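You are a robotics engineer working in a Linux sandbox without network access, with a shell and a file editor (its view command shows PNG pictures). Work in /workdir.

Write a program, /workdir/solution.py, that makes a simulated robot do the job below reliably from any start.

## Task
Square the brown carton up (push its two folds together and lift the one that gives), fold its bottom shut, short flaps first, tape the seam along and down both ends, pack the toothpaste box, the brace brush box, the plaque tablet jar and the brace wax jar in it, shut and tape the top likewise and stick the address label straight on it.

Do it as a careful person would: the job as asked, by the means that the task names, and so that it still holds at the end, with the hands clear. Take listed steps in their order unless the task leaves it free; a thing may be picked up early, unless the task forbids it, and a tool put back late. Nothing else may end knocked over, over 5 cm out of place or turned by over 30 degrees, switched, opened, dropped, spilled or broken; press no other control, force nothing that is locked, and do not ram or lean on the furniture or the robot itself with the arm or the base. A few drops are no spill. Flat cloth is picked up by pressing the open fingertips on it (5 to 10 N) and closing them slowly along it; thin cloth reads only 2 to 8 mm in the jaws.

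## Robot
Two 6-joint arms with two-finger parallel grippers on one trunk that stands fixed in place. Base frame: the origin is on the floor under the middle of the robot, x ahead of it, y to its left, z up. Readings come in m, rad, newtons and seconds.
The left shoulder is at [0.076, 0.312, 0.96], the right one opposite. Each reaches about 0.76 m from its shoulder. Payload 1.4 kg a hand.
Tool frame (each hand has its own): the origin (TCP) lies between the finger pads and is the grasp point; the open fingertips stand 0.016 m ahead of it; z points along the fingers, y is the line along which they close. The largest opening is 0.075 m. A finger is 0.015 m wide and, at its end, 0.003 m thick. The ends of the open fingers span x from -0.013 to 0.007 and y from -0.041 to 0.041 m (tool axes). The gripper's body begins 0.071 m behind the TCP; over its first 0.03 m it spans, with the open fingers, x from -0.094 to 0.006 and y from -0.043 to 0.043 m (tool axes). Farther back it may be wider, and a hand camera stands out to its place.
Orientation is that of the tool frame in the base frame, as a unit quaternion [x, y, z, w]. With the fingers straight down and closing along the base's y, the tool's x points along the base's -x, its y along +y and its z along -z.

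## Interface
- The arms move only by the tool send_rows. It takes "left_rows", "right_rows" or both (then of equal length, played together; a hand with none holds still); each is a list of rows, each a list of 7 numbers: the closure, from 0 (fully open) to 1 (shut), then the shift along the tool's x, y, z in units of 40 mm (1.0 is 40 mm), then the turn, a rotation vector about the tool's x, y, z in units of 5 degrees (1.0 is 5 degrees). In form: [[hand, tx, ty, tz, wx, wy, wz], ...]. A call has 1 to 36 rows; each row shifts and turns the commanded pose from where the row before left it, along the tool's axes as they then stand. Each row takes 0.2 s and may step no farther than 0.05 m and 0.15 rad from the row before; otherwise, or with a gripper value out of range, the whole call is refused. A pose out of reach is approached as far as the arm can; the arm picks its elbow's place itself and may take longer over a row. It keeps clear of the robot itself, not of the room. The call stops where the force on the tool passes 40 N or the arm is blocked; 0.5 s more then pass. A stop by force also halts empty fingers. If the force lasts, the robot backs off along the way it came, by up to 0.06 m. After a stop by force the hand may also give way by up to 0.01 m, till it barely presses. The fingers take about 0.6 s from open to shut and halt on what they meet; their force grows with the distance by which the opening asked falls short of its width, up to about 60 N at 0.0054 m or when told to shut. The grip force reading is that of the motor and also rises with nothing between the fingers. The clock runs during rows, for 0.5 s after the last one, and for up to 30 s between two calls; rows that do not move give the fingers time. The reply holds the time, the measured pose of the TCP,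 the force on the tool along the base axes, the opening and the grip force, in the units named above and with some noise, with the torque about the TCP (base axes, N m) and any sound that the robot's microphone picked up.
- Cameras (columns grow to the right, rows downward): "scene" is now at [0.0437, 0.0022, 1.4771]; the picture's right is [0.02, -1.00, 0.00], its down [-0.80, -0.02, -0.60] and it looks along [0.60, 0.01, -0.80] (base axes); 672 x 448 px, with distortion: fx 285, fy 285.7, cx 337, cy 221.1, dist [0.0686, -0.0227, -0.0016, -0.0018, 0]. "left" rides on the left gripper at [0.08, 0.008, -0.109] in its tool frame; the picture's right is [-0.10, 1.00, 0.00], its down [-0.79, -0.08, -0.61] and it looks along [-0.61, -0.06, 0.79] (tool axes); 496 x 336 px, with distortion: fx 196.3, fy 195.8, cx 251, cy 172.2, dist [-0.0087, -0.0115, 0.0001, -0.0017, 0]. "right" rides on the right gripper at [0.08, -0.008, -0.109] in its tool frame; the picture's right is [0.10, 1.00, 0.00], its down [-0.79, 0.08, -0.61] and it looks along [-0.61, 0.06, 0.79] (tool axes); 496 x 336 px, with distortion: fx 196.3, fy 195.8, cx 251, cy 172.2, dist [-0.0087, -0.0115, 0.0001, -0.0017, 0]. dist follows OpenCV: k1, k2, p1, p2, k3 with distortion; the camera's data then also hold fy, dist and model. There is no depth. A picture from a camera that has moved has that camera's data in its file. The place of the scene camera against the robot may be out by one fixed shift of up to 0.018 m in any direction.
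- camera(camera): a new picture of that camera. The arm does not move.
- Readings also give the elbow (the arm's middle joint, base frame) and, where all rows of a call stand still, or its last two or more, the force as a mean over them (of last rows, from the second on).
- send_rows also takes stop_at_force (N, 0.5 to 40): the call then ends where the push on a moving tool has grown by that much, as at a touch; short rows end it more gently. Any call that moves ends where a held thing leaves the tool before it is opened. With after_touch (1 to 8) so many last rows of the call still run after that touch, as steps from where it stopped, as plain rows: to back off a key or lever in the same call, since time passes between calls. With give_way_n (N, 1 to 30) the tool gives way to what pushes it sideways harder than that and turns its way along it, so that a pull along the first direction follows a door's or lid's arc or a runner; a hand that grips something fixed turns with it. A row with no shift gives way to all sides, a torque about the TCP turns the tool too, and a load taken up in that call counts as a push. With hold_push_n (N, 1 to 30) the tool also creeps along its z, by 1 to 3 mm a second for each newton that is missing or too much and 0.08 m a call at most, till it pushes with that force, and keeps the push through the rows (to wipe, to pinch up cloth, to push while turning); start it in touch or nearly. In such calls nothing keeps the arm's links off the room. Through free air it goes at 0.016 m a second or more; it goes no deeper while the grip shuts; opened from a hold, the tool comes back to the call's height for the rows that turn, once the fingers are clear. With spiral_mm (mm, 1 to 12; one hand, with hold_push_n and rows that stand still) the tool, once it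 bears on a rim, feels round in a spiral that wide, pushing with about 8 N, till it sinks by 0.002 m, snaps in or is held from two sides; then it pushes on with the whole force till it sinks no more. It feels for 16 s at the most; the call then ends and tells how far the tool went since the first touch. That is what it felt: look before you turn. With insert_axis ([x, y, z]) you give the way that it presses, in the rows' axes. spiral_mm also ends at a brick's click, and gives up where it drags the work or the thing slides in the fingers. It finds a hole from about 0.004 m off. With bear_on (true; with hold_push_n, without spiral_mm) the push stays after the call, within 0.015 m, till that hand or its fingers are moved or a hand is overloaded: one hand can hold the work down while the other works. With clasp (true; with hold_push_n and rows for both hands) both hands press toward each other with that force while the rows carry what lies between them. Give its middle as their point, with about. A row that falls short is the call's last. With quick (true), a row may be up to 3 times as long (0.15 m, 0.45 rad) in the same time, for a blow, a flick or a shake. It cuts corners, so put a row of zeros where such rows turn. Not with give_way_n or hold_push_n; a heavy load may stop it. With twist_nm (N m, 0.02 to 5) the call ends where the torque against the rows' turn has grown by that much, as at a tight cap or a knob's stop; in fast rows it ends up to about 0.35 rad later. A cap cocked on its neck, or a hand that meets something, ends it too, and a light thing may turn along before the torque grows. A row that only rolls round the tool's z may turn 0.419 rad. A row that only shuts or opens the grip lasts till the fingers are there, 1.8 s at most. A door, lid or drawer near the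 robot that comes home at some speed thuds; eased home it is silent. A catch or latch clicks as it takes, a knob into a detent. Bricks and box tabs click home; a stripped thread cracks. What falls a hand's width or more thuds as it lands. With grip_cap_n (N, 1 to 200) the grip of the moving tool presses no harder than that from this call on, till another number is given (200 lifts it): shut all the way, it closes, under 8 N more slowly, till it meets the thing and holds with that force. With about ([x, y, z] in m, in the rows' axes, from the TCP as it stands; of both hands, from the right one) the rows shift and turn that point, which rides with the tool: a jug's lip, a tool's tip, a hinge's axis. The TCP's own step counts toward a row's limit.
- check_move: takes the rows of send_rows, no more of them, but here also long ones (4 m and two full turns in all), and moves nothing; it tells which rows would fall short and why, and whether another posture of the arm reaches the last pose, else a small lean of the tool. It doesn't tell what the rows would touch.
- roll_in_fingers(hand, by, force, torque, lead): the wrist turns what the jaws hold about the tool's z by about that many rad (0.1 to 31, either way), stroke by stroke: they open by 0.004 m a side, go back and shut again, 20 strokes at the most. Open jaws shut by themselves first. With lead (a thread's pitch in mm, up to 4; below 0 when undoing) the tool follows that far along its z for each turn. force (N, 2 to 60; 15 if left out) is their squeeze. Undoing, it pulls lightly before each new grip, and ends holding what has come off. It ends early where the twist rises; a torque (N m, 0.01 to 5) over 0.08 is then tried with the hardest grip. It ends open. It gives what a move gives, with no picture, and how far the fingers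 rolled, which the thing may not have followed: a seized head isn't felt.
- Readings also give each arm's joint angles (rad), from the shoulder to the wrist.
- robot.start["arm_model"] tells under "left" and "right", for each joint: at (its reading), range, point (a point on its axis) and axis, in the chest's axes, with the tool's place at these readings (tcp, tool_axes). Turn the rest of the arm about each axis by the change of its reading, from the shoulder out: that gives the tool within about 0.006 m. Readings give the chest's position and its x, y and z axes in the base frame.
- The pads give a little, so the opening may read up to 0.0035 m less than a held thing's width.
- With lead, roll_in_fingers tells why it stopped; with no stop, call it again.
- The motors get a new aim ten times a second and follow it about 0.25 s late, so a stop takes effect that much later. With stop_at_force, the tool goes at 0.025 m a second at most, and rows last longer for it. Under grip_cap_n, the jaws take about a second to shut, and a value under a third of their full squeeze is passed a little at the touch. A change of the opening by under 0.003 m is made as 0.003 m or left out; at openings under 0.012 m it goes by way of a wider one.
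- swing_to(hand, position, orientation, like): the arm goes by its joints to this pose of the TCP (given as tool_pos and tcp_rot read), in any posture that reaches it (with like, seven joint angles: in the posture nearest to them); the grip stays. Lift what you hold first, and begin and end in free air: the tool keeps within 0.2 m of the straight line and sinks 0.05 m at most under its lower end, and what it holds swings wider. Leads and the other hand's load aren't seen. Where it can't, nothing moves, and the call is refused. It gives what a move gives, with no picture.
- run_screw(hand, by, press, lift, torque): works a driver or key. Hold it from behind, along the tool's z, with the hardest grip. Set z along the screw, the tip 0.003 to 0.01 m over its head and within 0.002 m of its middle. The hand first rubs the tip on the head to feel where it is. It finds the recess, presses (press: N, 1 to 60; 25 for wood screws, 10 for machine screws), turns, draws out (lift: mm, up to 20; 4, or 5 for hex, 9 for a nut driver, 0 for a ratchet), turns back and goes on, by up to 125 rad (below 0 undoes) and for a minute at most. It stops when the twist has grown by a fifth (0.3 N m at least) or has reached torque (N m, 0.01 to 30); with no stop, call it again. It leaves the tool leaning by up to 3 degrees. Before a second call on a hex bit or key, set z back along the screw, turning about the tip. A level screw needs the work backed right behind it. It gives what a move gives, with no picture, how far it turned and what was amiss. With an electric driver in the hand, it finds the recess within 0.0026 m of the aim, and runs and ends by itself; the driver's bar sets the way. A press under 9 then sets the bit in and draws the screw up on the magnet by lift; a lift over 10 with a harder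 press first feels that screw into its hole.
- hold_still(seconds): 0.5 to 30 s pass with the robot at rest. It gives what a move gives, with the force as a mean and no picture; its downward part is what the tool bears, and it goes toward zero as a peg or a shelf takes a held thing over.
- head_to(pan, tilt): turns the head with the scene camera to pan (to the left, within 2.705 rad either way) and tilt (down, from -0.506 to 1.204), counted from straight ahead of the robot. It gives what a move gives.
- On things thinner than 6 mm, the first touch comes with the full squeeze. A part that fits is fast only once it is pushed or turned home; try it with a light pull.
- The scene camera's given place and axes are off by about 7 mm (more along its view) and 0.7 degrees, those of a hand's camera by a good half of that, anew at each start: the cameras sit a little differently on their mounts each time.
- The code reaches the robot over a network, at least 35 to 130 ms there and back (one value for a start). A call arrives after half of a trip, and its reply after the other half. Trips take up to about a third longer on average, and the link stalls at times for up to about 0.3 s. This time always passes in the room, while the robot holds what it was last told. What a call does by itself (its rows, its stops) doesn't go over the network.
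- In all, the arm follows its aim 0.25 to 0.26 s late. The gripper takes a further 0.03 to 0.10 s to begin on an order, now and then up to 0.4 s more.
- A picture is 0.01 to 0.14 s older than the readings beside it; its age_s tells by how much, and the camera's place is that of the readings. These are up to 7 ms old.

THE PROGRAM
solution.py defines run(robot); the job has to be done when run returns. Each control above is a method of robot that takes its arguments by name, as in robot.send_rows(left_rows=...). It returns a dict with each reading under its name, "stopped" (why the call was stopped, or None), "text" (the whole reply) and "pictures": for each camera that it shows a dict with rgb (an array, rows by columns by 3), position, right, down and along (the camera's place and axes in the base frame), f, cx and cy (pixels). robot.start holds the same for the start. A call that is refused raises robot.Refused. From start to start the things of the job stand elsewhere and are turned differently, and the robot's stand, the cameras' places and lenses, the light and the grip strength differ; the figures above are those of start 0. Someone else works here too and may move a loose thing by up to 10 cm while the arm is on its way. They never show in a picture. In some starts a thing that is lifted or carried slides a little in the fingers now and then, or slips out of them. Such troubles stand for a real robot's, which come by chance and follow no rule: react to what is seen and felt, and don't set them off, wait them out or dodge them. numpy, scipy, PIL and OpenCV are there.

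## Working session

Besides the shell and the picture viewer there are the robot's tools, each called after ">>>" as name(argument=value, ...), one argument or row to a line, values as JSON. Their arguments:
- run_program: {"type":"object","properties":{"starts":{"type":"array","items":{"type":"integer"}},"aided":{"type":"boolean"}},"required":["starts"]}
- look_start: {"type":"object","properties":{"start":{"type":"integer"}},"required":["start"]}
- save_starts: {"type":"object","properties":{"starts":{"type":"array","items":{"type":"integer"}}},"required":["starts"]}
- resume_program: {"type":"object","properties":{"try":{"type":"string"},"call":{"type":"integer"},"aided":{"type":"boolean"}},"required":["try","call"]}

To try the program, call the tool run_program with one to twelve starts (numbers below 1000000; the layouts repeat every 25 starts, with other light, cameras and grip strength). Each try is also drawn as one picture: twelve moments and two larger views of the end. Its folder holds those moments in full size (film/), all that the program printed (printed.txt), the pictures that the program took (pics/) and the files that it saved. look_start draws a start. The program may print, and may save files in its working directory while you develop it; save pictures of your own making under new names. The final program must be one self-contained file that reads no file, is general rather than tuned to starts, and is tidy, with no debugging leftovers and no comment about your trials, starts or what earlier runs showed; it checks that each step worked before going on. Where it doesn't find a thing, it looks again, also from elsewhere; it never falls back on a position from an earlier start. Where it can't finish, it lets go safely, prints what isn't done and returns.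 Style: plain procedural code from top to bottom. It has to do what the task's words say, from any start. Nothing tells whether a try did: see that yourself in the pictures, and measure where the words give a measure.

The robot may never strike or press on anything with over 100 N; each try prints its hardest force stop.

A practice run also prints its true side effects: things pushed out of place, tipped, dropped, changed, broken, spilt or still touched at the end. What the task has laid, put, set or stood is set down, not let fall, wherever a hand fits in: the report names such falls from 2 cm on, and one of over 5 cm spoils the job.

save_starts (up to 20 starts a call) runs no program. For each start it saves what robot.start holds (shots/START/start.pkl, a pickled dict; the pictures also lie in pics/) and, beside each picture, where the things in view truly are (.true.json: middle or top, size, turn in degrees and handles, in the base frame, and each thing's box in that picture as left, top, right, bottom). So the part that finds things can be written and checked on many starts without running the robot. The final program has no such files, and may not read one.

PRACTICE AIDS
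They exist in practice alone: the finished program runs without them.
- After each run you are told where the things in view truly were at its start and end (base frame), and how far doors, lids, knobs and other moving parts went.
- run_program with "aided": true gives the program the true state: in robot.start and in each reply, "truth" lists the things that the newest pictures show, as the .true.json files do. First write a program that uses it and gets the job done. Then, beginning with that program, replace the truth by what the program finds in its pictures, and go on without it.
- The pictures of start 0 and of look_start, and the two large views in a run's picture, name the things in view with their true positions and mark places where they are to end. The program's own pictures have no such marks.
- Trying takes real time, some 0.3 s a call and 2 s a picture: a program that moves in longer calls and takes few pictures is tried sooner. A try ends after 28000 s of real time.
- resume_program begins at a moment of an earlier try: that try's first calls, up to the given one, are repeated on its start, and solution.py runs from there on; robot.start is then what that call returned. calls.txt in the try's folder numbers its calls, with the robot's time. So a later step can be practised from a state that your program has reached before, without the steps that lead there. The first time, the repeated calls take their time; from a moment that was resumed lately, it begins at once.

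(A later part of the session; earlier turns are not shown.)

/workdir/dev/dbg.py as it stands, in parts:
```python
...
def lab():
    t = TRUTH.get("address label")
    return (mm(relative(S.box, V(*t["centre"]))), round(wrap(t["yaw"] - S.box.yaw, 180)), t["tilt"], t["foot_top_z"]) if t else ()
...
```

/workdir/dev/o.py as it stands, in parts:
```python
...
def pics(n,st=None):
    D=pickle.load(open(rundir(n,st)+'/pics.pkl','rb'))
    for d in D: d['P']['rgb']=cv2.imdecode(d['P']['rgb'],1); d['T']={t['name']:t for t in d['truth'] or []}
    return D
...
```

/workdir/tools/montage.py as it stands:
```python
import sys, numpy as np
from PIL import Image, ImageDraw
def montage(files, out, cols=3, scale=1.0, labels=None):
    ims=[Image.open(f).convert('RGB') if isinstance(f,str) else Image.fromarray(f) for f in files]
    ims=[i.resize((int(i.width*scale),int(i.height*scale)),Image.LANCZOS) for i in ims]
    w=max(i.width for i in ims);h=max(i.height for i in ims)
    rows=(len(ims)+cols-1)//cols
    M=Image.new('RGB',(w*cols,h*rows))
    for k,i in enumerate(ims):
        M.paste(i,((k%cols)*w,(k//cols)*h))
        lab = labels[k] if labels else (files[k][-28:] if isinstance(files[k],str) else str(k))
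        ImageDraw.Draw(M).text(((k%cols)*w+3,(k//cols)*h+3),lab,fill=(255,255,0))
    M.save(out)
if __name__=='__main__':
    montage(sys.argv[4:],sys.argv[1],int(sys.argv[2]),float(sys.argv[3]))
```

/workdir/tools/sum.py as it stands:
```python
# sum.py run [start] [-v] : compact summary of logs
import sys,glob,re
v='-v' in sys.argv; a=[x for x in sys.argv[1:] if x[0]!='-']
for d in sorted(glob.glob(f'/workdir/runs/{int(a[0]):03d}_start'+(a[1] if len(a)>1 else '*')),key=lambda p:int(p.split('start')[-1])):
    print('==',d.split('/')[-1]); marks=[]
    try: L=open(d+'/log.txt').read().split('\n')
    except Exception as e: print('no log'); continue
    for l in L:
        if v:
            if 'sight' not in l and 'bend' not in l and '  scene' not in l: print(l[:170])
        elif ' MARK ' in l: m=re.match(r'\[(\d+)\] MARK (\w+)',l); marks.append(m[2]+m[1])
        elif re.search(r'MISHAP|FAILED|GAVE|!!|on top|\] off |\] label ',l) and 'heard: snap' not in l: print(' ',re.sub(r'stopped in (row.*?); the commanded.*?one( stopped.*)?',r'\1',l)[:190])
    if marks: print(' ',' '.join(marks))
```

>>> run_program(
  starts=[7,17,14],
  aided=true,
)

```text
start 7: the program ran to its end; ended at 1187 s after 589 calls; force stops 0; side effects: none; picture: runs/094_start7/film.png
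truly, at the start (base frame, m): brown carton middle [0.526, 0.094, 0.742], turned -76.0 degrees; toothpaste box middle [0.658, 0.34, 0.759], turned -90.0 degrees; brown carton inside top [0.483, 0.083, 0.813], turned -76.0 degrees; brace brush box middle [0.575, 0.34, 0.755], turned -90.0 degrees; plaque tablet jar middle [0.48, 0.38, 0.764], turned -90.0 degrees; brace wax jar middle [0.48, 0.302, 0.76], turned -90.0 degrees; address label middle [0.427, -0.38, 0.815], turned -88.0 degrees; brown carton back bottom flap middle [0.475, -0.063, 0.751], turned to 0.0 degrees (shut 90.0, open 0.0); brown carton front bottom flap middle [0.442, 0.073, 0.742], turned to 0.0 degrees (shut 90.0, open 0.0); brown carton left bottom flap middle [0.439, 0.104, 0.748], turned to 0.0 degrees (shut 90.0, open 0.0); folded teal t-shirt middle [0.544, 0.582, 0.792], turned -90.0 degrees; folded teal t-shirt middle [0.545, 0.583, 0.771], turned -89.0 degrees; folded teal t-shirt middle [0.549, 0.576, 0.75], turned -91.0 degrees; brown carton back wall middle [0.559, -0.042, 0.751], turned to 178.0 degrees (shut 90.0, open 0.0); brown carton left wall middle [0.519, 0.123, 0.748], turned to 2.0 degrees (shut 90.0, open 0.0); red tape gun middle [0.545, -0.209, 0.769], turned 3.0 degrees
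truly, at the end (base frame, m): brown carton middle [0.519, 0.094, 0.792], turned -37.0 degrees; toothpaste box middle [0.498, 0.019, 0.761], turned 53.0 degrees; brace brush box middle [0.525, -0.02, 0.758], turned 51.0 degrees; address label middle [0.427, -0.38, 0.815], turned -88.0 degrees; label feeder middle [0.459, -0.379, 0.777], turned -88.0 degrees; folded teal t-shirt middle [0.544, 0.582, 0.792], turned -90.0 degrees; folded teal t-shirt middle [0.545, 0.583, 0.771], turned -89.0 degrees; folded teal t-shirt middle [0.549, 0.576, 0.75], turned -91.0 degrees; white goods tray middle [0.56, 0.34, 0.745], turned -90.0 degrees; red tape gun middle [0.576, -0.43, 0.769], turned 44.0 degrees; brown carton left wall middle [0.397, 0.096, 0.792], turned to 87.2 degrees (shut 90.0, open 0.0); brown carton left top flap middle [0.427, 0.076, 0.839], turned to 90.7 degrees (shut 90.0, open 0.0)
truly, parts that move: brown carton back bottom flap turns from 90 (shut) to 0 (open) degrees: 0 at the start, -18.6 to 90.4 on the way, 90.2 at the end; brown carton front bottom flap turns from 90 (shut) to 0 (open) degrees: 0 at the start, -1.5 to 90.4 on the way, 90.1 at the end; brown carton left bottom flap turns from 90 (shut) to 0 (open) degrees: 0 at the start, 0 to 163.8 on the way, 89.8 at the end; brown carton back wall turns from 90 (shut) to 0 (open) degrees: 178 at the start, 45 to 178 on the way, 92.8 at the end; brown carton left wall turns from 90 (shut) to 0 (open) degrees: 2 at the start, 2 to 135 on the way, 87.2 at the end; brown carton left top flap turns from 90 (shut) to 0 (open) degrees: 0 at the start, 0 to 164.5 on the way, 90.7 at the end; brown carton front top flap turns from 90 (shut) to 0 (open) degrees: 0 at the start, -15.8 to 52.1 on the way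, 24.3 at the end; brown carton back top flap turns from 90 (shut) to 0 (open) degrees: 0 at the start, -0.9 to 90.4 on the way, 53.2 at the end
Stopped because the long flaps do not stay folded. Not done: shutting and taping its top, labelling it.

start 17: the program ran to its end; ended at 771 s after 413 calls; force stops 0; side effects: none; picture: runs/094_start17/film.png
truly, at the start (base frame, m): brown carton middle [0.441, -0.041, 0.742], turned -80.0 degrees; toothpaste box middle [0.558, 0.19, 0.759], turned -90.0 degrees; brown carton inside top [0.397, -0.048, 0.813], turned -80.0 degrees; brace brush box middle [0.475, 0.19, 0.755], turned -90.0 degrees; plaque tablet jar middle [0.38, 0.23, 0.764], turned -90.0 degrees; brace wax jar middle [0.38, 0.152, 0.76], turned -90.0 degrees; address label middle [0.396, -0.533, 0.815], turned -81.0 degrees; folded teal t-shirt middle [0.444, 0.432, 0.792], turned -90.0 degrees; brown carton left bottom flap middle [0.354, -0.025, 0.748], turned to 0.0 degrees (shut 90.0, open 0.0); brown carton front bottom flap middle [0.356, -0.055, 0.742], turned to 0.0 degrees (shut 90.0, open 0.0); folded teal t-shirt middle [0.445, 0.433, 0.771], turned -89.0 degrees; brown carton back bottom flap middle [0.379, -0.193, 0.751], turned to 0.0 degrees (shut 90.0, open 0.0); folded teal t-shirt middle [0.449, 0.426, 0.75], turned -91.0 degrees; brown carton left wall middle [0.436, -0.011, 0.748], turned to 2.0 degrees (shut 90.0, open 0.0); brown carton back wall middle [0.464, -0.179, 0.751], turned to 178.0 degrees (shut 90.0, open 0.0); brown carton left top flap middle [0.517, 0.003, 0.748], turned to 0.0 degrees (shut 90.0, open 0.0)
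truly, at the end (base frame, m): brown carton middle [0.483, -0.042, 0.792], turned -80.0 degrees; toothpaste box middle [0.416, -0.073, 0.761], turned -169.0 degrees; brace brush box middle [0.42, -0.129, 0.758], turned 5.0 degrees; plaque tablet jar middle [0.424, -0.031, 0.766], turned -170.0 degrees; brace wax jar middle [0.375, -0.028, 0.763], turned -80.0 degrees; address label middle [0.396, -0.533, 0.815], turned -81.0 degrees; red tape gun middle [0.335, -0.374, 0.769], turned 43.0 degrees; label feeder middle [0.428, -0.528, 0.777], turned -81.0 degrees; folded teal t-shirt middle [0.444, 0.432, 0.792], turned -90.0 degrees; folded teal t-shirt middle [0.445, 0.433, 0.771], turned -89.0 degrees; folded teal t-shirt middle [0.449, 0.426, 0.75], turned -91.0 degrees; brown carton right top flap middle [0.431, -0.158, 0.875], turned to -0.1 degrees (shut 90.0, open 0.0); brown carton right wall middle [0.431, -0.158, 0.792], turned to 87.2 degrees (shut 90.0, open 0.0); brown carton back top flap middle [0.344, -0.073, 0.879], turned to 1.3 degrees (shut 90.0, open 0.0); white goods tray middle [0.46, 0.19, 0.745], turned -90.0 degrees; brown carton back wall middle [0.343, -0.073, 0.792], turned to 92.8 degrees (shut 90.0, open 0.0)
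truly, parts that move: brown carton left bottom flap turns from 90 (shut) to 0 (open) degrees: 0 at the start, 0 to 163.4 on the way, 89.9 at the end; brown carton front bottom flap turns from 90 (shut) to 0 (open) degrees: 0 at the start, -0.5 to 90.4 on the way, 90.2 at the end; brown carton back bottom flap turns from 90 (shut) to 0 (open) degrees: 0 at the start, -21.9 to 90.4 on the way, 90.3 at the end; brown carton left wall turns from 90 (shut) to 0 (open) degrees: 2 at the start, 2 to 135 on the way, 87.2 at the end; brown carton back wall turns from 90 (shut) to 0 (open) degrees: 178 at the start, 45 to 178 on the way, 92.8 at the end; brown carton left top flap turns from 90 (shut) to 0 (open) degrees: 0 at the start, 0 to 0 on the way, -0 at the end; brown carton front top flap turns from 90 (shut) to 0 (open) degrees: 0 at the start, -17.9 to 2.2 on the way, -3.3 at the end; brown carton back top flap turns from 90 (shut) to 0 (open) degrees: 0 at the start, -0.1 to 9.1 on the way, 1.3 at the end
Stopped because a move was refused (row 21 steps farther than a row can; nothing moved). Not done: packing it, shutting and taping its top, labelling it.

start 14: the program ran to its end; ended at 1290 s after 648 calls; force stops 0; side effects: none; picture: runs/094_start14/film.png
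truly, at the start (base frame, m): brown carton middle [0.505, 0.009, 0.742], turned -85.0 degrees; toothpaste box middle [0.658, 0.24, 0.759], turned -90.0 degrees; brown carton inside top [0.46, 0.005, 0.813], turned -85.0 degrees; brace brush box middle [0.575, 0.24, 0.755], turned -90.0 degrees; plaque tablet jar middle [0.48, 0.28, 0.764], turned -90.0 degrees; brace wax jar middle [0.48, 0.202, 0.76], turned -90.0 degrees; address label middle [0.507, -0.484, 0.815], turned -94.0 degrees; brown carton back bottom flap middle [0.431, -0.138, 0.751], turned to 0.0 degrees (shut 90.0, open 0.0); brown carton front bottom flap middle [0.419, 0.001, 0.742], turned to 0.0 degrees (shut 90.0, open 0.0); brown carton left bottom flap middle [0.42, 0.032, 0.748], turned to 0.0 degrees (shut 90.0, open 0.0); brown carton back wall middle [0.517, -0.13, 0.751], turned to 178.0 degrees (shut 90.0, open 0.0); brown carton left wall middle [0.502, 0.039, 0.748], turned to 2.0 degrees (shut 90.0, open 0.0); folded teal t-shirt middle [0.544, 0.482, 0.792], turned -90.0 degrees; folded teal t-shirt middle [0.545, 0.483, 0.771], turned -89.0 degrees; brown carton back top flap middle [0.603, -0.123, 0.751], turned to 0.0 degrees (shut 90.0, open 0.0); folded teal t-shirt middle [0.549, 0.476, 0.75], turned -91.0 degrees
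truly, at the end (base frame, m): brown carton middle [0.509, 0.053, 0.792], turned -37.0 degrees; brown carton inside top [0.465, -0.004, 0.748], turned -37.0 degrees; address label middle [0.452, -0.029, 0.845], turned 54.0 degrees; folded teal t-shirt middle [0.544, 0.482, 0.792], turned -90.0 degrees; folded teal t-shirt middle [0.545, 0.483, 0.771], turned -89.0 degrees; label feeder middle [0.539, -0.486, 0.777], turned -94.0 degrees; folded teal t-shirt middle [0.549, 0.476, 0.75], turned -91.0 degrees
truly, parts that move: brown carton back bottom flap turns from 90 (shut) to 0 (open) degrees: 0 at the start, -19.5 to 90.4 on the way, 90.2 at the end; brown carton front bottom flap turns from 90 (shut) to 0 (open) degrees: 0 at the start, -0.3 to 90.4 on the way, 90.1 at the end; brown carton left bottom flap turns from 90 (shut) to 0 (open) degrees: 0 at the start, 0 to 164.3 on the way, 89.8 at the end; brown carton back wall turns from 90 (shut) to 0 (open) degrees: 178 at the start, 45 to 178 on the way, 92.8 at the end; brown carton left wall turns from 90 (shut) to 0 (open) degrees: 2 at the start, 2 to 135 on the way, 87.2 at the end; brown carton back top flap turns from 90 (shut) to 0 (open) degrees: 0 at the start, -0.6 to 90.4 on the way, 90.3 at the end; brown carton left top flap turns from 90 (shut) to 0 (open) degrees: 0 at the start, 0 to 164.2 on the way, 90.8 at the end; brown carton front top flap turns from 90 (shut) to 0 (open) degrees: 0 at the start, -17.2 to 90.3 on the way, 90.3 at the end
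The carton is packed, taped and labelled.
```

```bash
cd /workdir; python3 tools/sum.py 94 | cut -c1-200
```

```text
== 094_start7
  [268] off [ -2 143 -49] rrrrrrrrrrrrrrrs [ 0  2 19] [ 1 -1 -4] BBF=90 FBF=90 LBF=92 LW=87 RBF=92 |[420 -39 861] -36 90
  [510] !!  left hand out of reach, approached as far as the arm can: row 5 (row 5: the arm would meet the other arm; short by 0.004 m and 0.0 rad)
  [511] !!  left hand out of reach, approached as far as the arm can: row 1 (row 1: the arm would meet the other arm; short by 0.018 m and 0.052 rad) / right hand out of reach, approached as f
  [511] MISHAP a move was cut short (out of reach) fold_far_flap:1161 break_crease:1044
  [516] !!  right hand out of reach, approached as far as the arm can: row 26 (row 26: joint 4 at its end (1 is at the shoulder); short by 0.008 m and 0.07 rad)
  [530] !! row 13 (left hand): the arm was blocked (hand on something outside)
  [530] MISHAP a move was cut short (row 13 (left hand): the arm was blocked (hand on something outside)) fold_far_flap:1161 break_crease:1044
  [561] MISHAP the long flaps do not stay folded fold_far_flap:1166
  [588] MISHAP the long flaps do not stay folded fold_far_flap:1166
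  [589] GAVE UP the long flaps do not stay folded
  cal19 square81 stand100 broken135 short149 turn165 near188 far213 tape278 tumble319 stand338 toothpaste356 brace375 plaque394 brace413 filled420 broken451 short465 turn481 near502 again524 again542 
== 094_start14
  [264] off [ -1 141 -47] rrrrrrrrrrrrrrrrs [ 0  0 19] [ 0  0 -3] BBF=90 FBF=90 LBF=91 LW=87 RBF=91 |[417 -65 861] -36 90
  [318] !! row 5 (left hand): the held thing left the tool
  [360] MISHAP the brace brush box was missed pack:1473 pick:1430
  [588] off [  0 143 -43] rrrrrrrrrrrrrrs [-1  1 19] [ 0 -1 -4] BTF=90 FTF=90 LTF=91 LW=87 RTF=90 |[509  53 792] -37 90
  [645] label [-25   2 105] 1 0 [0.844, 0.845] [0 0 1] [1 0 0]  |[509  53 792] -37 90
  [647]   on top (array([-27,   1,   0]), np.float64(1.0))
  cal19 square71 stand90 broken127 short141 turn157 near180 far209 tape274 tumble314 stand334 toothpaste352 again371 brace389 plaque408 brace427 filled434 broken467 short481 turn497 near520 far545 tap
== 094_start17
  [245] off [ -2 141 -48] rrrrrrrrrrrrrrrrs [-1  1 19] [ 0  0 -4] BBF=90 FBF=90 LBF=91 LW=87 RBF=91 |[ 417 -115  861] -36 90
  [289] !! row 5 (left hand): the held thing left the tool
  [380] MISHAP the brace wax jar is not in the carton pack:1475
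  [392] MISHAP a move was refused (row 21 steps farther than a row can; nothing moved) pack:1471 locate:1411 swing:300
  [402] MISHAP a move was refused (row 21 steps farther than a row can; nothing moved) pack:1471 locate:1411 swing:300
  [412] MISHAP a move was refused (row 21 steps farther than a row can; nothing moved) pack:1471 locate:1411 swing:300
  [413] GAVE UP a move was refused (row 21 steps farther than a row can; nothing moved)
  cal19 square59 stand78 broken117 short131 turn147 near170 far193 tape255 tumble285 stand305 toothpaste323 brace342 plaque361 again390 again400 again410
```

```bash
cd /workdir; sed -n '/\[502\] MARK near/,$p' runs/094_start7/log.txt | grep -v "sight\|scene" | cut -c1-185 | head -42; echo; sed -n '/MARK plaque/,/MISHAP/p' runs/094_start17/log.txt | cut -c1-120; grep -h "area" runs/09[024]_*/log.txt | awk '{printf "%s ", $3} END {print ""}'
```

```text
[502] MARK near [460  16] yaw 53.6 skew 87.0 [-2 89 49 91] err [-2  3  0]  |[501  72 792] -37 90
[506] cradle [-64   0  86] [0 0 0] [-4 -4 17] BTF=90 LTF=91 LW=87 RTF=91 |[510  77 792] -37 90
[509] bend 0 8.0 20 [ 33   1 159] [-56   0  87] [3 6 0] [-4 -5 12] BTF=90 FTF=25 LTF=91 LW=87 RTF=91 |[510  77 792] -37 90
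[510] !!  left hand out of reach, approached as far as the arm can: row 5 (row 5: the arm would meet the other arm; short by 0.004 m and 0.0 rad)
[511] !!  left hand out of reach, approached as far as the arm can: row 1 (row 1: the arm would meet the other arm; short by 0.018 m and 0.052 rad) / right hand out of reach, approached
[511] MISHAP a move was cut short (out of reach) fold_far_flap:1161 break_crease:1044
[512] then [4 2 2] [-4 -6 14] BTF=90 FTF=48 LTF=91 LW=87 RTF=91 |[510  77 792] -37 90
[516] !!  right hand out of reach, approached as far as the arm can: row 26 (row 26: joint 4 at its end (1 is at the shoulder); short by 0.008 m and 0.07 rad)
[524] MARK again [447  13] yaw 52.8 skew 87.0 [20 88 53 92] err [-1  3  0] LW=87 |[489  68 792] -38 90
[528] cradle [-77  -5  84] [1 0 0] [-9 -6 21] BTF=90 FTF=23 LTF=91 LW=87 RTF=91 |[491  70 792] -37 90
[530] !! stopped in row 13 (left hand): the arm was blocked (hand on something outside); the commanded pose is now the measured one stopped in row 13 (left hand): the arm was blocked (h
[530] MISHAP a move was cut short (stopped in row 13 (left hand): the arm was blocked (hand on something outside); the commanded pose is now the measured one) fold_far_flap:1161 break_c
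[531] then [1 0 2] [-1 -1  2] BTF=75 FTF=41 LTF=91 LW=87 RTF=91 |[492  70 792] -37 90
[542] MARK again [451  15] yaw 53.4 skew 86.9 [23 89 53 92] err [-1  4  0]  |[492  71 792] -37 90
[546] cradle [-75   1  83] [1 1 1] [-7 -6 21] BTF=90 FTF=23 LTF=91 LW=87 RTF=91 |[502  78 792] -37 90
[549] bend 0 8.0 44 [  8   6 153] [-61   0  88] [1 4 1] [-6 -6 16] BTF=90 FTF=50 LTF=91 LW=87 RTF=91 |[502  79 792] -37 90
[551] bend 0 5.7 80 [-25  20 124] [-63   0  86] [0 1 2] [-4 -5 16] BTF=90 FTF=24 LTF=91 LW=87 RTF=91 |[502  79 792] -37 90
[553] far down 91 [-5 -2 15] [-2 -2 13] BTF=90 FTF=24 LTF=91 LW=87 RTF=91 |[502  79 792] -37 90
[561] MISHAP the long flaps do not stay folded fold_far_flap:1166
[562] then [0 0 1] [0 0 0] LW=87 |[502  79 792] -37 90
[569] MARK again [462  23] yaw 53.5 skew 86.9 [24 88 53 92] err [0 4 0] LW=87 |[502  79 792] -37 90
[573] cradle [-72   2  84] [0 0 1] [-6 -6 19] BTF=90 FTF=24 LTF=91 LW=87 RTF=91 |[513  89 792] -36 90
[576] bend 0 8.0 45 [  6   7 153] [-61   0  88] [3 1 3] [-5 -7 15] BTF=90 FTF=27 LTF=91 LW=87 RTF=91 |[513  90 792] -36 90
[578] bend 0 5.7 76 [-19  15 128] [-55  -1  85] [2 2 4] [-2 -2 14] BTF=90 FTF=24 LTF=91 LW=87 RTF=91 |[519  94 792] -37 90
[580] far down 92 [-5  0 13] [3 1 9] BTF=90 FTF=24 LTF=91 LW=87 RTF=91 |[519  94 792] -37 90
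[588] MISHAP the long flaps do not stay folded fold_far_flap:1166
[589] then [0 0 0] [ 1 -1  1] LTF=91 LW=87 |[519  94 792] -37 90
[589] GAVE UP the long flaps do not stay folded

[361] MARK plaque tablet jar [420 -60] yaw 9.6 skew 87.3 [-5  0  2  1] err [ 7 -3  0] FTF=-3 LW=87 |[483 -42 792] -80 90
[365]   item [384 150 740] None 0.79 [42 42 32]
[368] at [-2 -1  4] [0 0 1] [1 0 0] FTF=-3 LW=87 |[483 -42 792] -80 90
[370] held 41 [ 0 -1 -1] [ 0  0 -1] FTF=-3 LW=87 |[483 -42 792] -80 90
[374]   sight left 72/0.58/142 [ 0 -1 -1] [-0.1  0.   0.1] [0 0]
[374]   shift 0
[376] low [-39  36  43] 41 [0 0 1] [1 0 0] FTF=-3 LW=87 |[483 -42 792] -80 90
[380]   area 0.19
[380] MISHAP the brace wax jar is not in the carton pack:1475
0.64 0.67 0.82 0.76 0.63 0.66 0.84 0.71 0.62 0.68 0.85 0.79 0.62 0.68 0.6 0.51 0.65 0.66 0.45 0.19 0.63 0.63 0.87 0.84 
```

```bash
cd /workdir && cat > tmp/a.py <<'E'
exec(open('/workdir/dev/o.py').read())
ims=[];lab=[]
D=pics(94,17)
for d in D:
    if d['n'] in (361,380): ims.append(d['P']['rgb']); lab.append(str(d['n']))
D=pics(94,7)
L=[d for d in D if d['name']=='scene' and 503<d['n']<532]
print([d['n'] for d in L])
for d in [L[0],L[2],L[3],L[-1]]: ims.append(cv2.resize(d['P']['rgb'][100:324,170:500],(496,336),interpolation=cv2.INTER_CUBIC)); lab.append(str(d['n']))
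montage(ims,'/workdir/tmp/m.png',3,1,lab)
E
python3 tmp/a.py
```

```text
[506, 509, 512, 518, 519, 528, 531]
```

View /workdir/tmp/m.png

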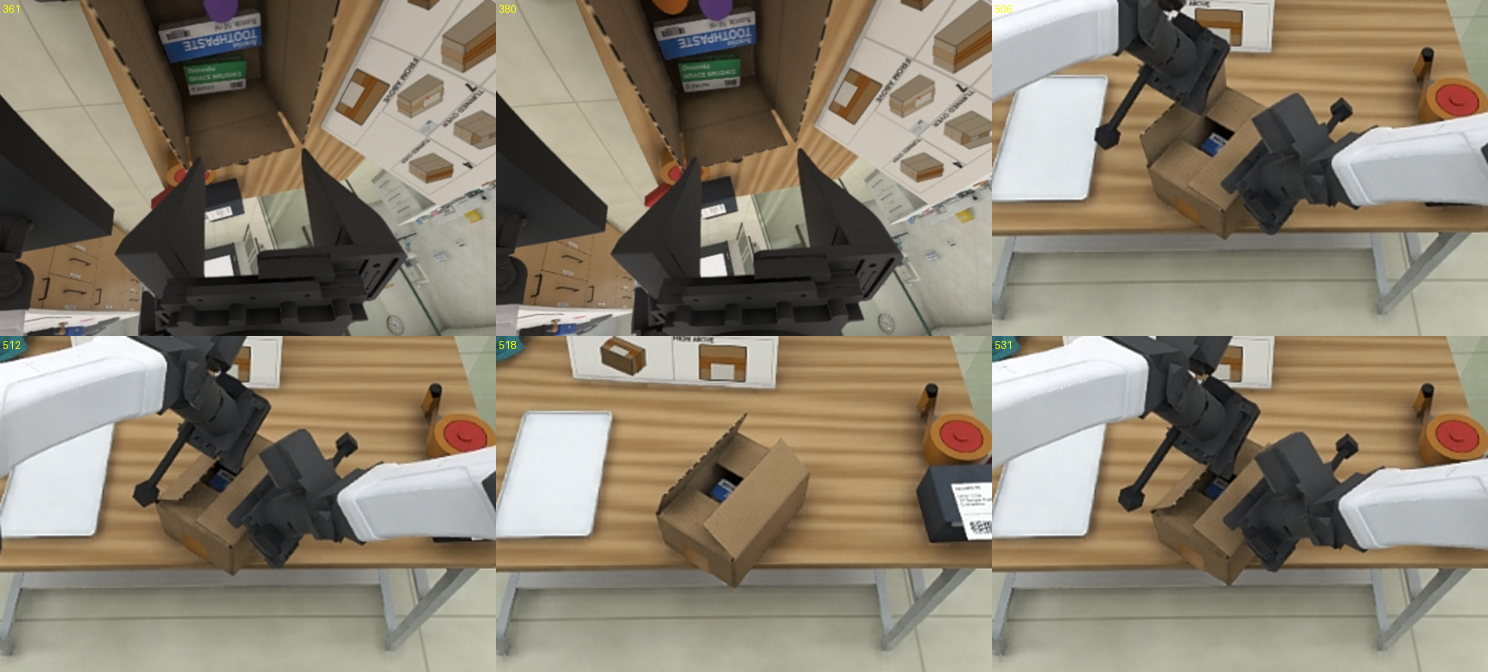

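```bash
cd /workdir && cat > tmp/a.py <<'E'
import glob,re,numpy as np
for f in sorted(glob.glob('/workdir/runs/09[024]_*/log.txt')):
    L=open(f).read().split('\n')
    def pos(l):
        m=re.search(r'\|\[\s*(-?\d+)\s+(-?\d+)\s+\d+\] (-?\d+)',l); return np.array([float(m[1]),float(m[2]),float(m[3])])
    for i,l in enumerate(L):
        for a,b,key,fl in (('MARK turn','MARK near','bend 2','B'),('MARK near','MARK far','bend 0','F')):
            if a in l:
                p0=pos(l); out=[]
                for k in L[i+1:]:
                    if b in k or 'MISHAP' in k: break
                    if key in k or 'cradle' in k or ' down' in k:
                        d=pos(k)-p0; v=d[0]*.59+d[1]*.81; m=re.search(fl+r'[BT]F=(-?\d+)',k) if 0 else re.findall(r'\b([FB])[BT]F=(-?\d+)',k)
                        t=k.split(); out.append((f"{t[3]}N felt{t[4]}" if key in k else t[1])+' '+''.join(x+y for x,y in m if int(y)>5 and y not in('90','89'))+f" v{v:.0f}/{d[2]:.0f}")
                print(f[14:25],b[5:],' | '.join(out))
E
python3 tmp/a.py; cat dev/dry.py | head -60
```

```text
090_start2/ near 8.0N felt16 F18 v-7/0 | 8.0N felt30 F34 v-7/0 | 7.1N felt42 F46 v-8/0 | 5.9N felt53 F56 v-8/0 | 5.2N felt65 F65 v-8/0 | near  v-12/0
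090_start2/ far cradle  v10/0 | 8.0N felt19 B17 v2/0 | 8.0N felt36 B34 v2/0 | 6.5N felt48 B46 v2/0 | 5.4N felt58 B57 v2/0 | far  v2/0
090_start2/ near 8.0N felt17 B16 v-2/1 | 8.0N felt33 B31 v-2/1 | 6.8N felt48 B46 v-2/1 | 5.4N felt65 B63 v-2/1 | near  v-2/1
090_start2/ far cradle  v8/0 | 8.0N felt17 F21 v8/0 | 8.0N felt34 F37 v8/0 | 6.6N felt47 F49 v8/0 | 5.5N felt55 F57 v8/0 | 5.2N felt63 F63 v8/0 | far  v8/0
090_start9/ near 8.0N felt16 F21 v-8/-1 | 8.0N felt31 F37 v-10/-1 | 7.0N felt44 F49 v-10/-1 | 5.8N felt56 F60 v-10/-1 | 5.2N felt70 F70 v-10/-1 | near  v-13/-1
090_start9/ far cradle  v9/0 | 8.0N felt13 B20 v9/0 | 8.0N felt26 B33 v9/0 | 7.5N felt38 B44 v8/0 | 6.3N felt45 B51 v8/0 | 5.7N felt54 B59 v8/0 | 5.2N felt60 B65 v8/0 | far B8 v10/0
090_start9/ near 8.0N felt19 B17 v-1/0 | 8.0N felt33 B32 v-1/0 | 6.8N felt45 B44 v-1/0 | 5.7N felt55 B53 v-1/0 | 5.2N felt64 B61 v-1/0 | near  v-2/0
090_start9/ far cradle  v5/0 | 8.0N felt16 F19 v5/0 | 8.0N felt31 F34 v5/0 | 7.0N felt43 F45 v5/0 | 5.9N felt50 F53 v5/0 | 5.2N felt56 F59 v5/0 | 6.2N felt69 F70 v5/0 | far  v6/0
092_start3/ near 8.0N felt18 F23 v-7/1 | 8.0N felt33 F38 v-8/1 | 6.8N felt46 F51 v-8/1 | 5.6N felt59 F62 v-8/1 | near  v-12/1
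092_start3/ far cradle  v8/0 | 8.0N felt13 B19 v8/0 | 8.0N felt25 B32 v8/0 | 7.5N felt40 B45 v8/0 | 6.1N felt48 B53 v8/0 | 5.3N felt55 B60 v8/0 | 6.2N felt65 B68 v8/0 | far  v10/0
092_start3/ near 8.0N felt18 B18 v-1/1 | 8.0N felt32 B33 v-1/1 | 6.9N felt45 B46 v-2/1 | 5.7N felt56 B56 v-2/1 | 5.2N felt66 B65 v-2/1 | near  v-2/1
092_start3/ far cradle  v7/0 | 8.0N felt20 F23 v7/0 | 8.0N felt38 F40 v7/0 | 6.3N felt49 F51 v7/0 | 5.3N felt56 F57 v7/0 | 5.2N felt64 F64 v7/0 | far  v7/0
094_start14 near 8.0N felt17 F22 v-11/0 | 8.0N felt31 F38 v-12/0 | 6.9N felt44 F50 v-12/0 | 5.8N felt56 F60 v-12/0 | 5.2N felt70 F71 v-12/0 | near  v-14/0
094_start14 far cradle  v9/0 | 8.0N felt14 B20 v9/0 | 8.0N felt26 B30 v9/0 | 7.5N felt35 B38 v9/0 | 6.6N felt43 B46 v9/0 | 5.9N felt45 B48 v9/0 | 6.7N felt52 B54 v9/0 | 7.2N felt63 B64 v9/0 | far  v10/0
094_start14 near 8.0N felt17 B18 v-2/1 | 8.0N felt32 B33 v-3/1 | 6.9N felt44 B45 v-3/1 | 5.7N felt55 B55 v-3/1 | 5.2N felt65 B64 v-3/1 | near  v-3/1
094_start14 far cradle  v0/0 | 8.0N felt21 F17 v0/0 | 7.9N felt38 F34 v0/0 | 6.3N felt48 F43 v0/0 | 5.4N felt55 F51 v0/0 | 6.2N felt63 F59 v0/0 | far  v0/0
094_start17 near 8.0N felt15 F20 v-7/0 | 8.0N felt29 F34 v-8/0 | 7.2N felt41 F46 v-8/0 | 6.0N felt54 F57 v-8/0 | 5.2N felt66 F67 v-8/0 | near  v-10/0
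094_start17 far cradle  v11/0 | 8.0N felt20 B29 v12/0 | 8.0N felt42 B49 v12/0 | 6.0N felt56 B61 v12/0 | 5.2N felt69 B72 v13/0 | far B9 v14/0
094_start7/ near 8.0N felt15 F20 v-9/0 | 8.0N felt28 F33 v-9/0 | 7.2N felt39 F44 v-10/0 | 6.2N felt49 F53 v-10/0 | 5.3N felt60 F61 v-10/0 | near  v-16/0
094_start7/ far cradle  v11/0 | 8.0N felt17 B22 v10/1 | 8.0N felt33 B37 v9/1 | 6.8N felt47 B50 v9/1 | 5.5N felt54 B56 v9/1 | 5.2N felt62 B64 v9/1 | far  v9/1
094_start7/ near 8.0N felt19 B18 v-1/0 | 8.0N felt35 B34 v-1/0 | 6.6N felt49 B48 v-1/0 | 5.3N felt62 B60 v-1/0 | near  v-1/0
094_start7/ far cradle  v9/0 | 8.0N felt20 F25 v9/0
"""dry run: perfect robot, no vision; logs joint room and clearances per function"""
exec(open('/workdir/dev/o.py').read()); exec(open('/workdir/dev/balls.py').read())
import inspect as _i, collections
LOG=[]
def frames():
    f=sys._getframe(1)
    while f: yield SimpleNamespace(function=f.f_code.co_name); f=f.f_back
say=tr=mark=lambda *a,**k:None
where=lab=lambda:()
def require(c,w): pass
def look(n): return None
def glance(*a): return True
def find_carton(*g,**k): rest(); S.box=S.guess=g[0]; return S.box
def see_gun(v,near,r): return SimpleNamespace(c=near.c,yaw=near.yaw)
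def see_item(v,item,near,r):
    o={'blue':(0.098,0),'green':(0.015,0),'purple':(-0.08,0.04),'orange':(-0.08,-0.038)}[item.colour]
    return SimpleNamespace(c=S.tray.c+V(*o,0),yaw=270 if item.off_middle else None,sides=item.sides,score=1)
def overhang(*a): return 0
def coloured(*a): return np.ones(9999)
def patch(v,colour,h,sides,near,*a,**k): return SimpleNamespace(c=on_table(near),yaw=k.get('yaw',0))
def seen_from(*a): return None
def read_pose(side): return S.aim[side]
def opening(side): return S.gap[side] or 0.02
def play(paths,**o):
    names=[f.function for f in frames() if f.function not in ('play','travel','go','swing','grip','<module>','whole','both','slide','drag','<dictcomp>','attempt','<lambda>')]
    for k in range(max(map(len,paths.values()))):
        dev={}
        for side,path in paths.items():
            p,R,g=path[min(k,len(path)-1)]; q,Q=reachable(side,p,R); a,A=S.aim[side]; S.aim[side]=(q,Q); S.gap[side]=g; dev[side]=(size(q-p+(Q-R)@S.pivot[side]),size(turn_of(R.T@Q)),size(q-a),size(turn_of(A.T@Q)))
        LOG.append(SimpleNamespace(f='<'.join(names[:2]),moving=list(paths),dev=dev,aim=dict(S.aim),gap=dict(S.gap),box=copy.deepcopy(S.box),gun=S.gun,grasp=getattr(S,'grasp',None),round=S.round,call=S.n))
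    S.n+=1
_loaded=loaded; LOADS=[True]
def loaded(side,p,R,*l): return _loaded(side,p,R,*l) if LOADS[0] else (p,R)
def layout(tx,ty,fx=0.02,gyaw=0):
    S.x=np.zeros(N); S.aim={s:REST[s] for s in SIDES}; S.gap={s:JAWS for s in SIDES}; S.pivot={s:TIP*Z for s in SIDES}; S.heard=[]; S.taped=False; S.round=0; S.grasp=None; S.n=0
    S.tray=SimpleNamespace(c=on_table(V(tx,ty)),yaw=90); S.home=S.gun=SimpleNamespace(c=on_table(V(tx-0.087,ty-0.56)),yaw=gyaw); S.feeder=SimpleNamespace(c=on_table(V(tx+fx,ty-0.72)),yaw=0); S.front=tx-0.2
    S.box=carton(V(tx-0.03,ty-0.25),5,178,lying=True); LOG.clear(); plan()
def limit(side,p,R):
    q=joints(side,p,R); m=np.minimum(q-LIMITS[:,0],LIMITS[:,1]-q); r=room(side,p,R)
    return r,(f'J{m.argmin()+1}' if r>=m.min()-1e-6 else 'trunk')
def slab(A,c,half,h,yaw=0): return from_box(A,SimpleNamespace(c=on_table(c),yaw=yaw),h,half)
def gun_balls(e):
    if e.grasp is None: return placed(GUNB,*lying(e.gun))
    p,R=e.aim['right']; G=R@e.grasp[1].T; return placed(GUNB,p+G@(ROLLER-e.grasp[0]),G)
def report(tag,rmin=4,cmin=0.004,only=None):
    W=collections.OrderedDict(); t=S.tray.c
    card=np.array([(t[0]+0.20+0.6*z+0.02,y,TABLE+z-0.01,0.02) for z in np.arange(0,0.3,0.03) for y in t[1]-0.25+np.arange(-0.2,0.21,0.03)])
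    for e in LOG:
        if only and not any(o in e.f for o in only): continue
        B=LOADS[0] or {s:arm_balls(s,*e.aim[s],e.gap[s]) for s in SIDES}; g=gun_balls(e); w=W.setdefault((e.round,e.f),{})
        def note(k,v,lim,sc=1000):
            if v<lim and v*sc<w.get(k,(1e9,))[0]: w[k]=(v*sc,e.call)
        for s in e.moving:
            r,j=limit(s,*e.aim[s]); d=e.dev[s]; note(f'{s[0]}{j}',r,0,1); note(f'{s[0]}{j}mm',-d[0],-0.002); note(f'{s[0]}{j}lean',-d[1],-2,1); note(f'{s[0]}STEP',-d[2],-0.049); note(f'{s[0]}TURN',-d[3],-8.5,1)
            if LOADS[0]: continue
            A=B[s]
            note(f'{s[0]}-shirts',slab(A,t+V(-0.015,0.23,0),(0.1,0.085),0.063),cmin)
            if 'label' not in e.f: note(f'{s[0]}-feeder',slab(A,S.feeder.c,(0.06,0.06),0.076),cmin)
            note(f'{s[0]}-card',apart(A,card),cmin)
            if e.round==0 or 'stand' in e.f: note(f'{s[0]}-items',min(slab(A,t+V(*o,0),h,z) for o,h,z in (((0.098,0),(0.018,0.0625),0.034),((0.015,0),(0.0225,0.045),0.026),((-0.08,0.04),(0.018,0.018),0.044),((-0.08,-0.038),(0.019,0.019),0.036))),cmin)
```

```bash
cd /workdir && ls && wc -l dev/core.py dev/job.py
```

```text
dev
pics
runs
shots
solution.py
start0
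tmp
tools
  541 dev/core.py
 1116 dev/job.py
 1657 total
```

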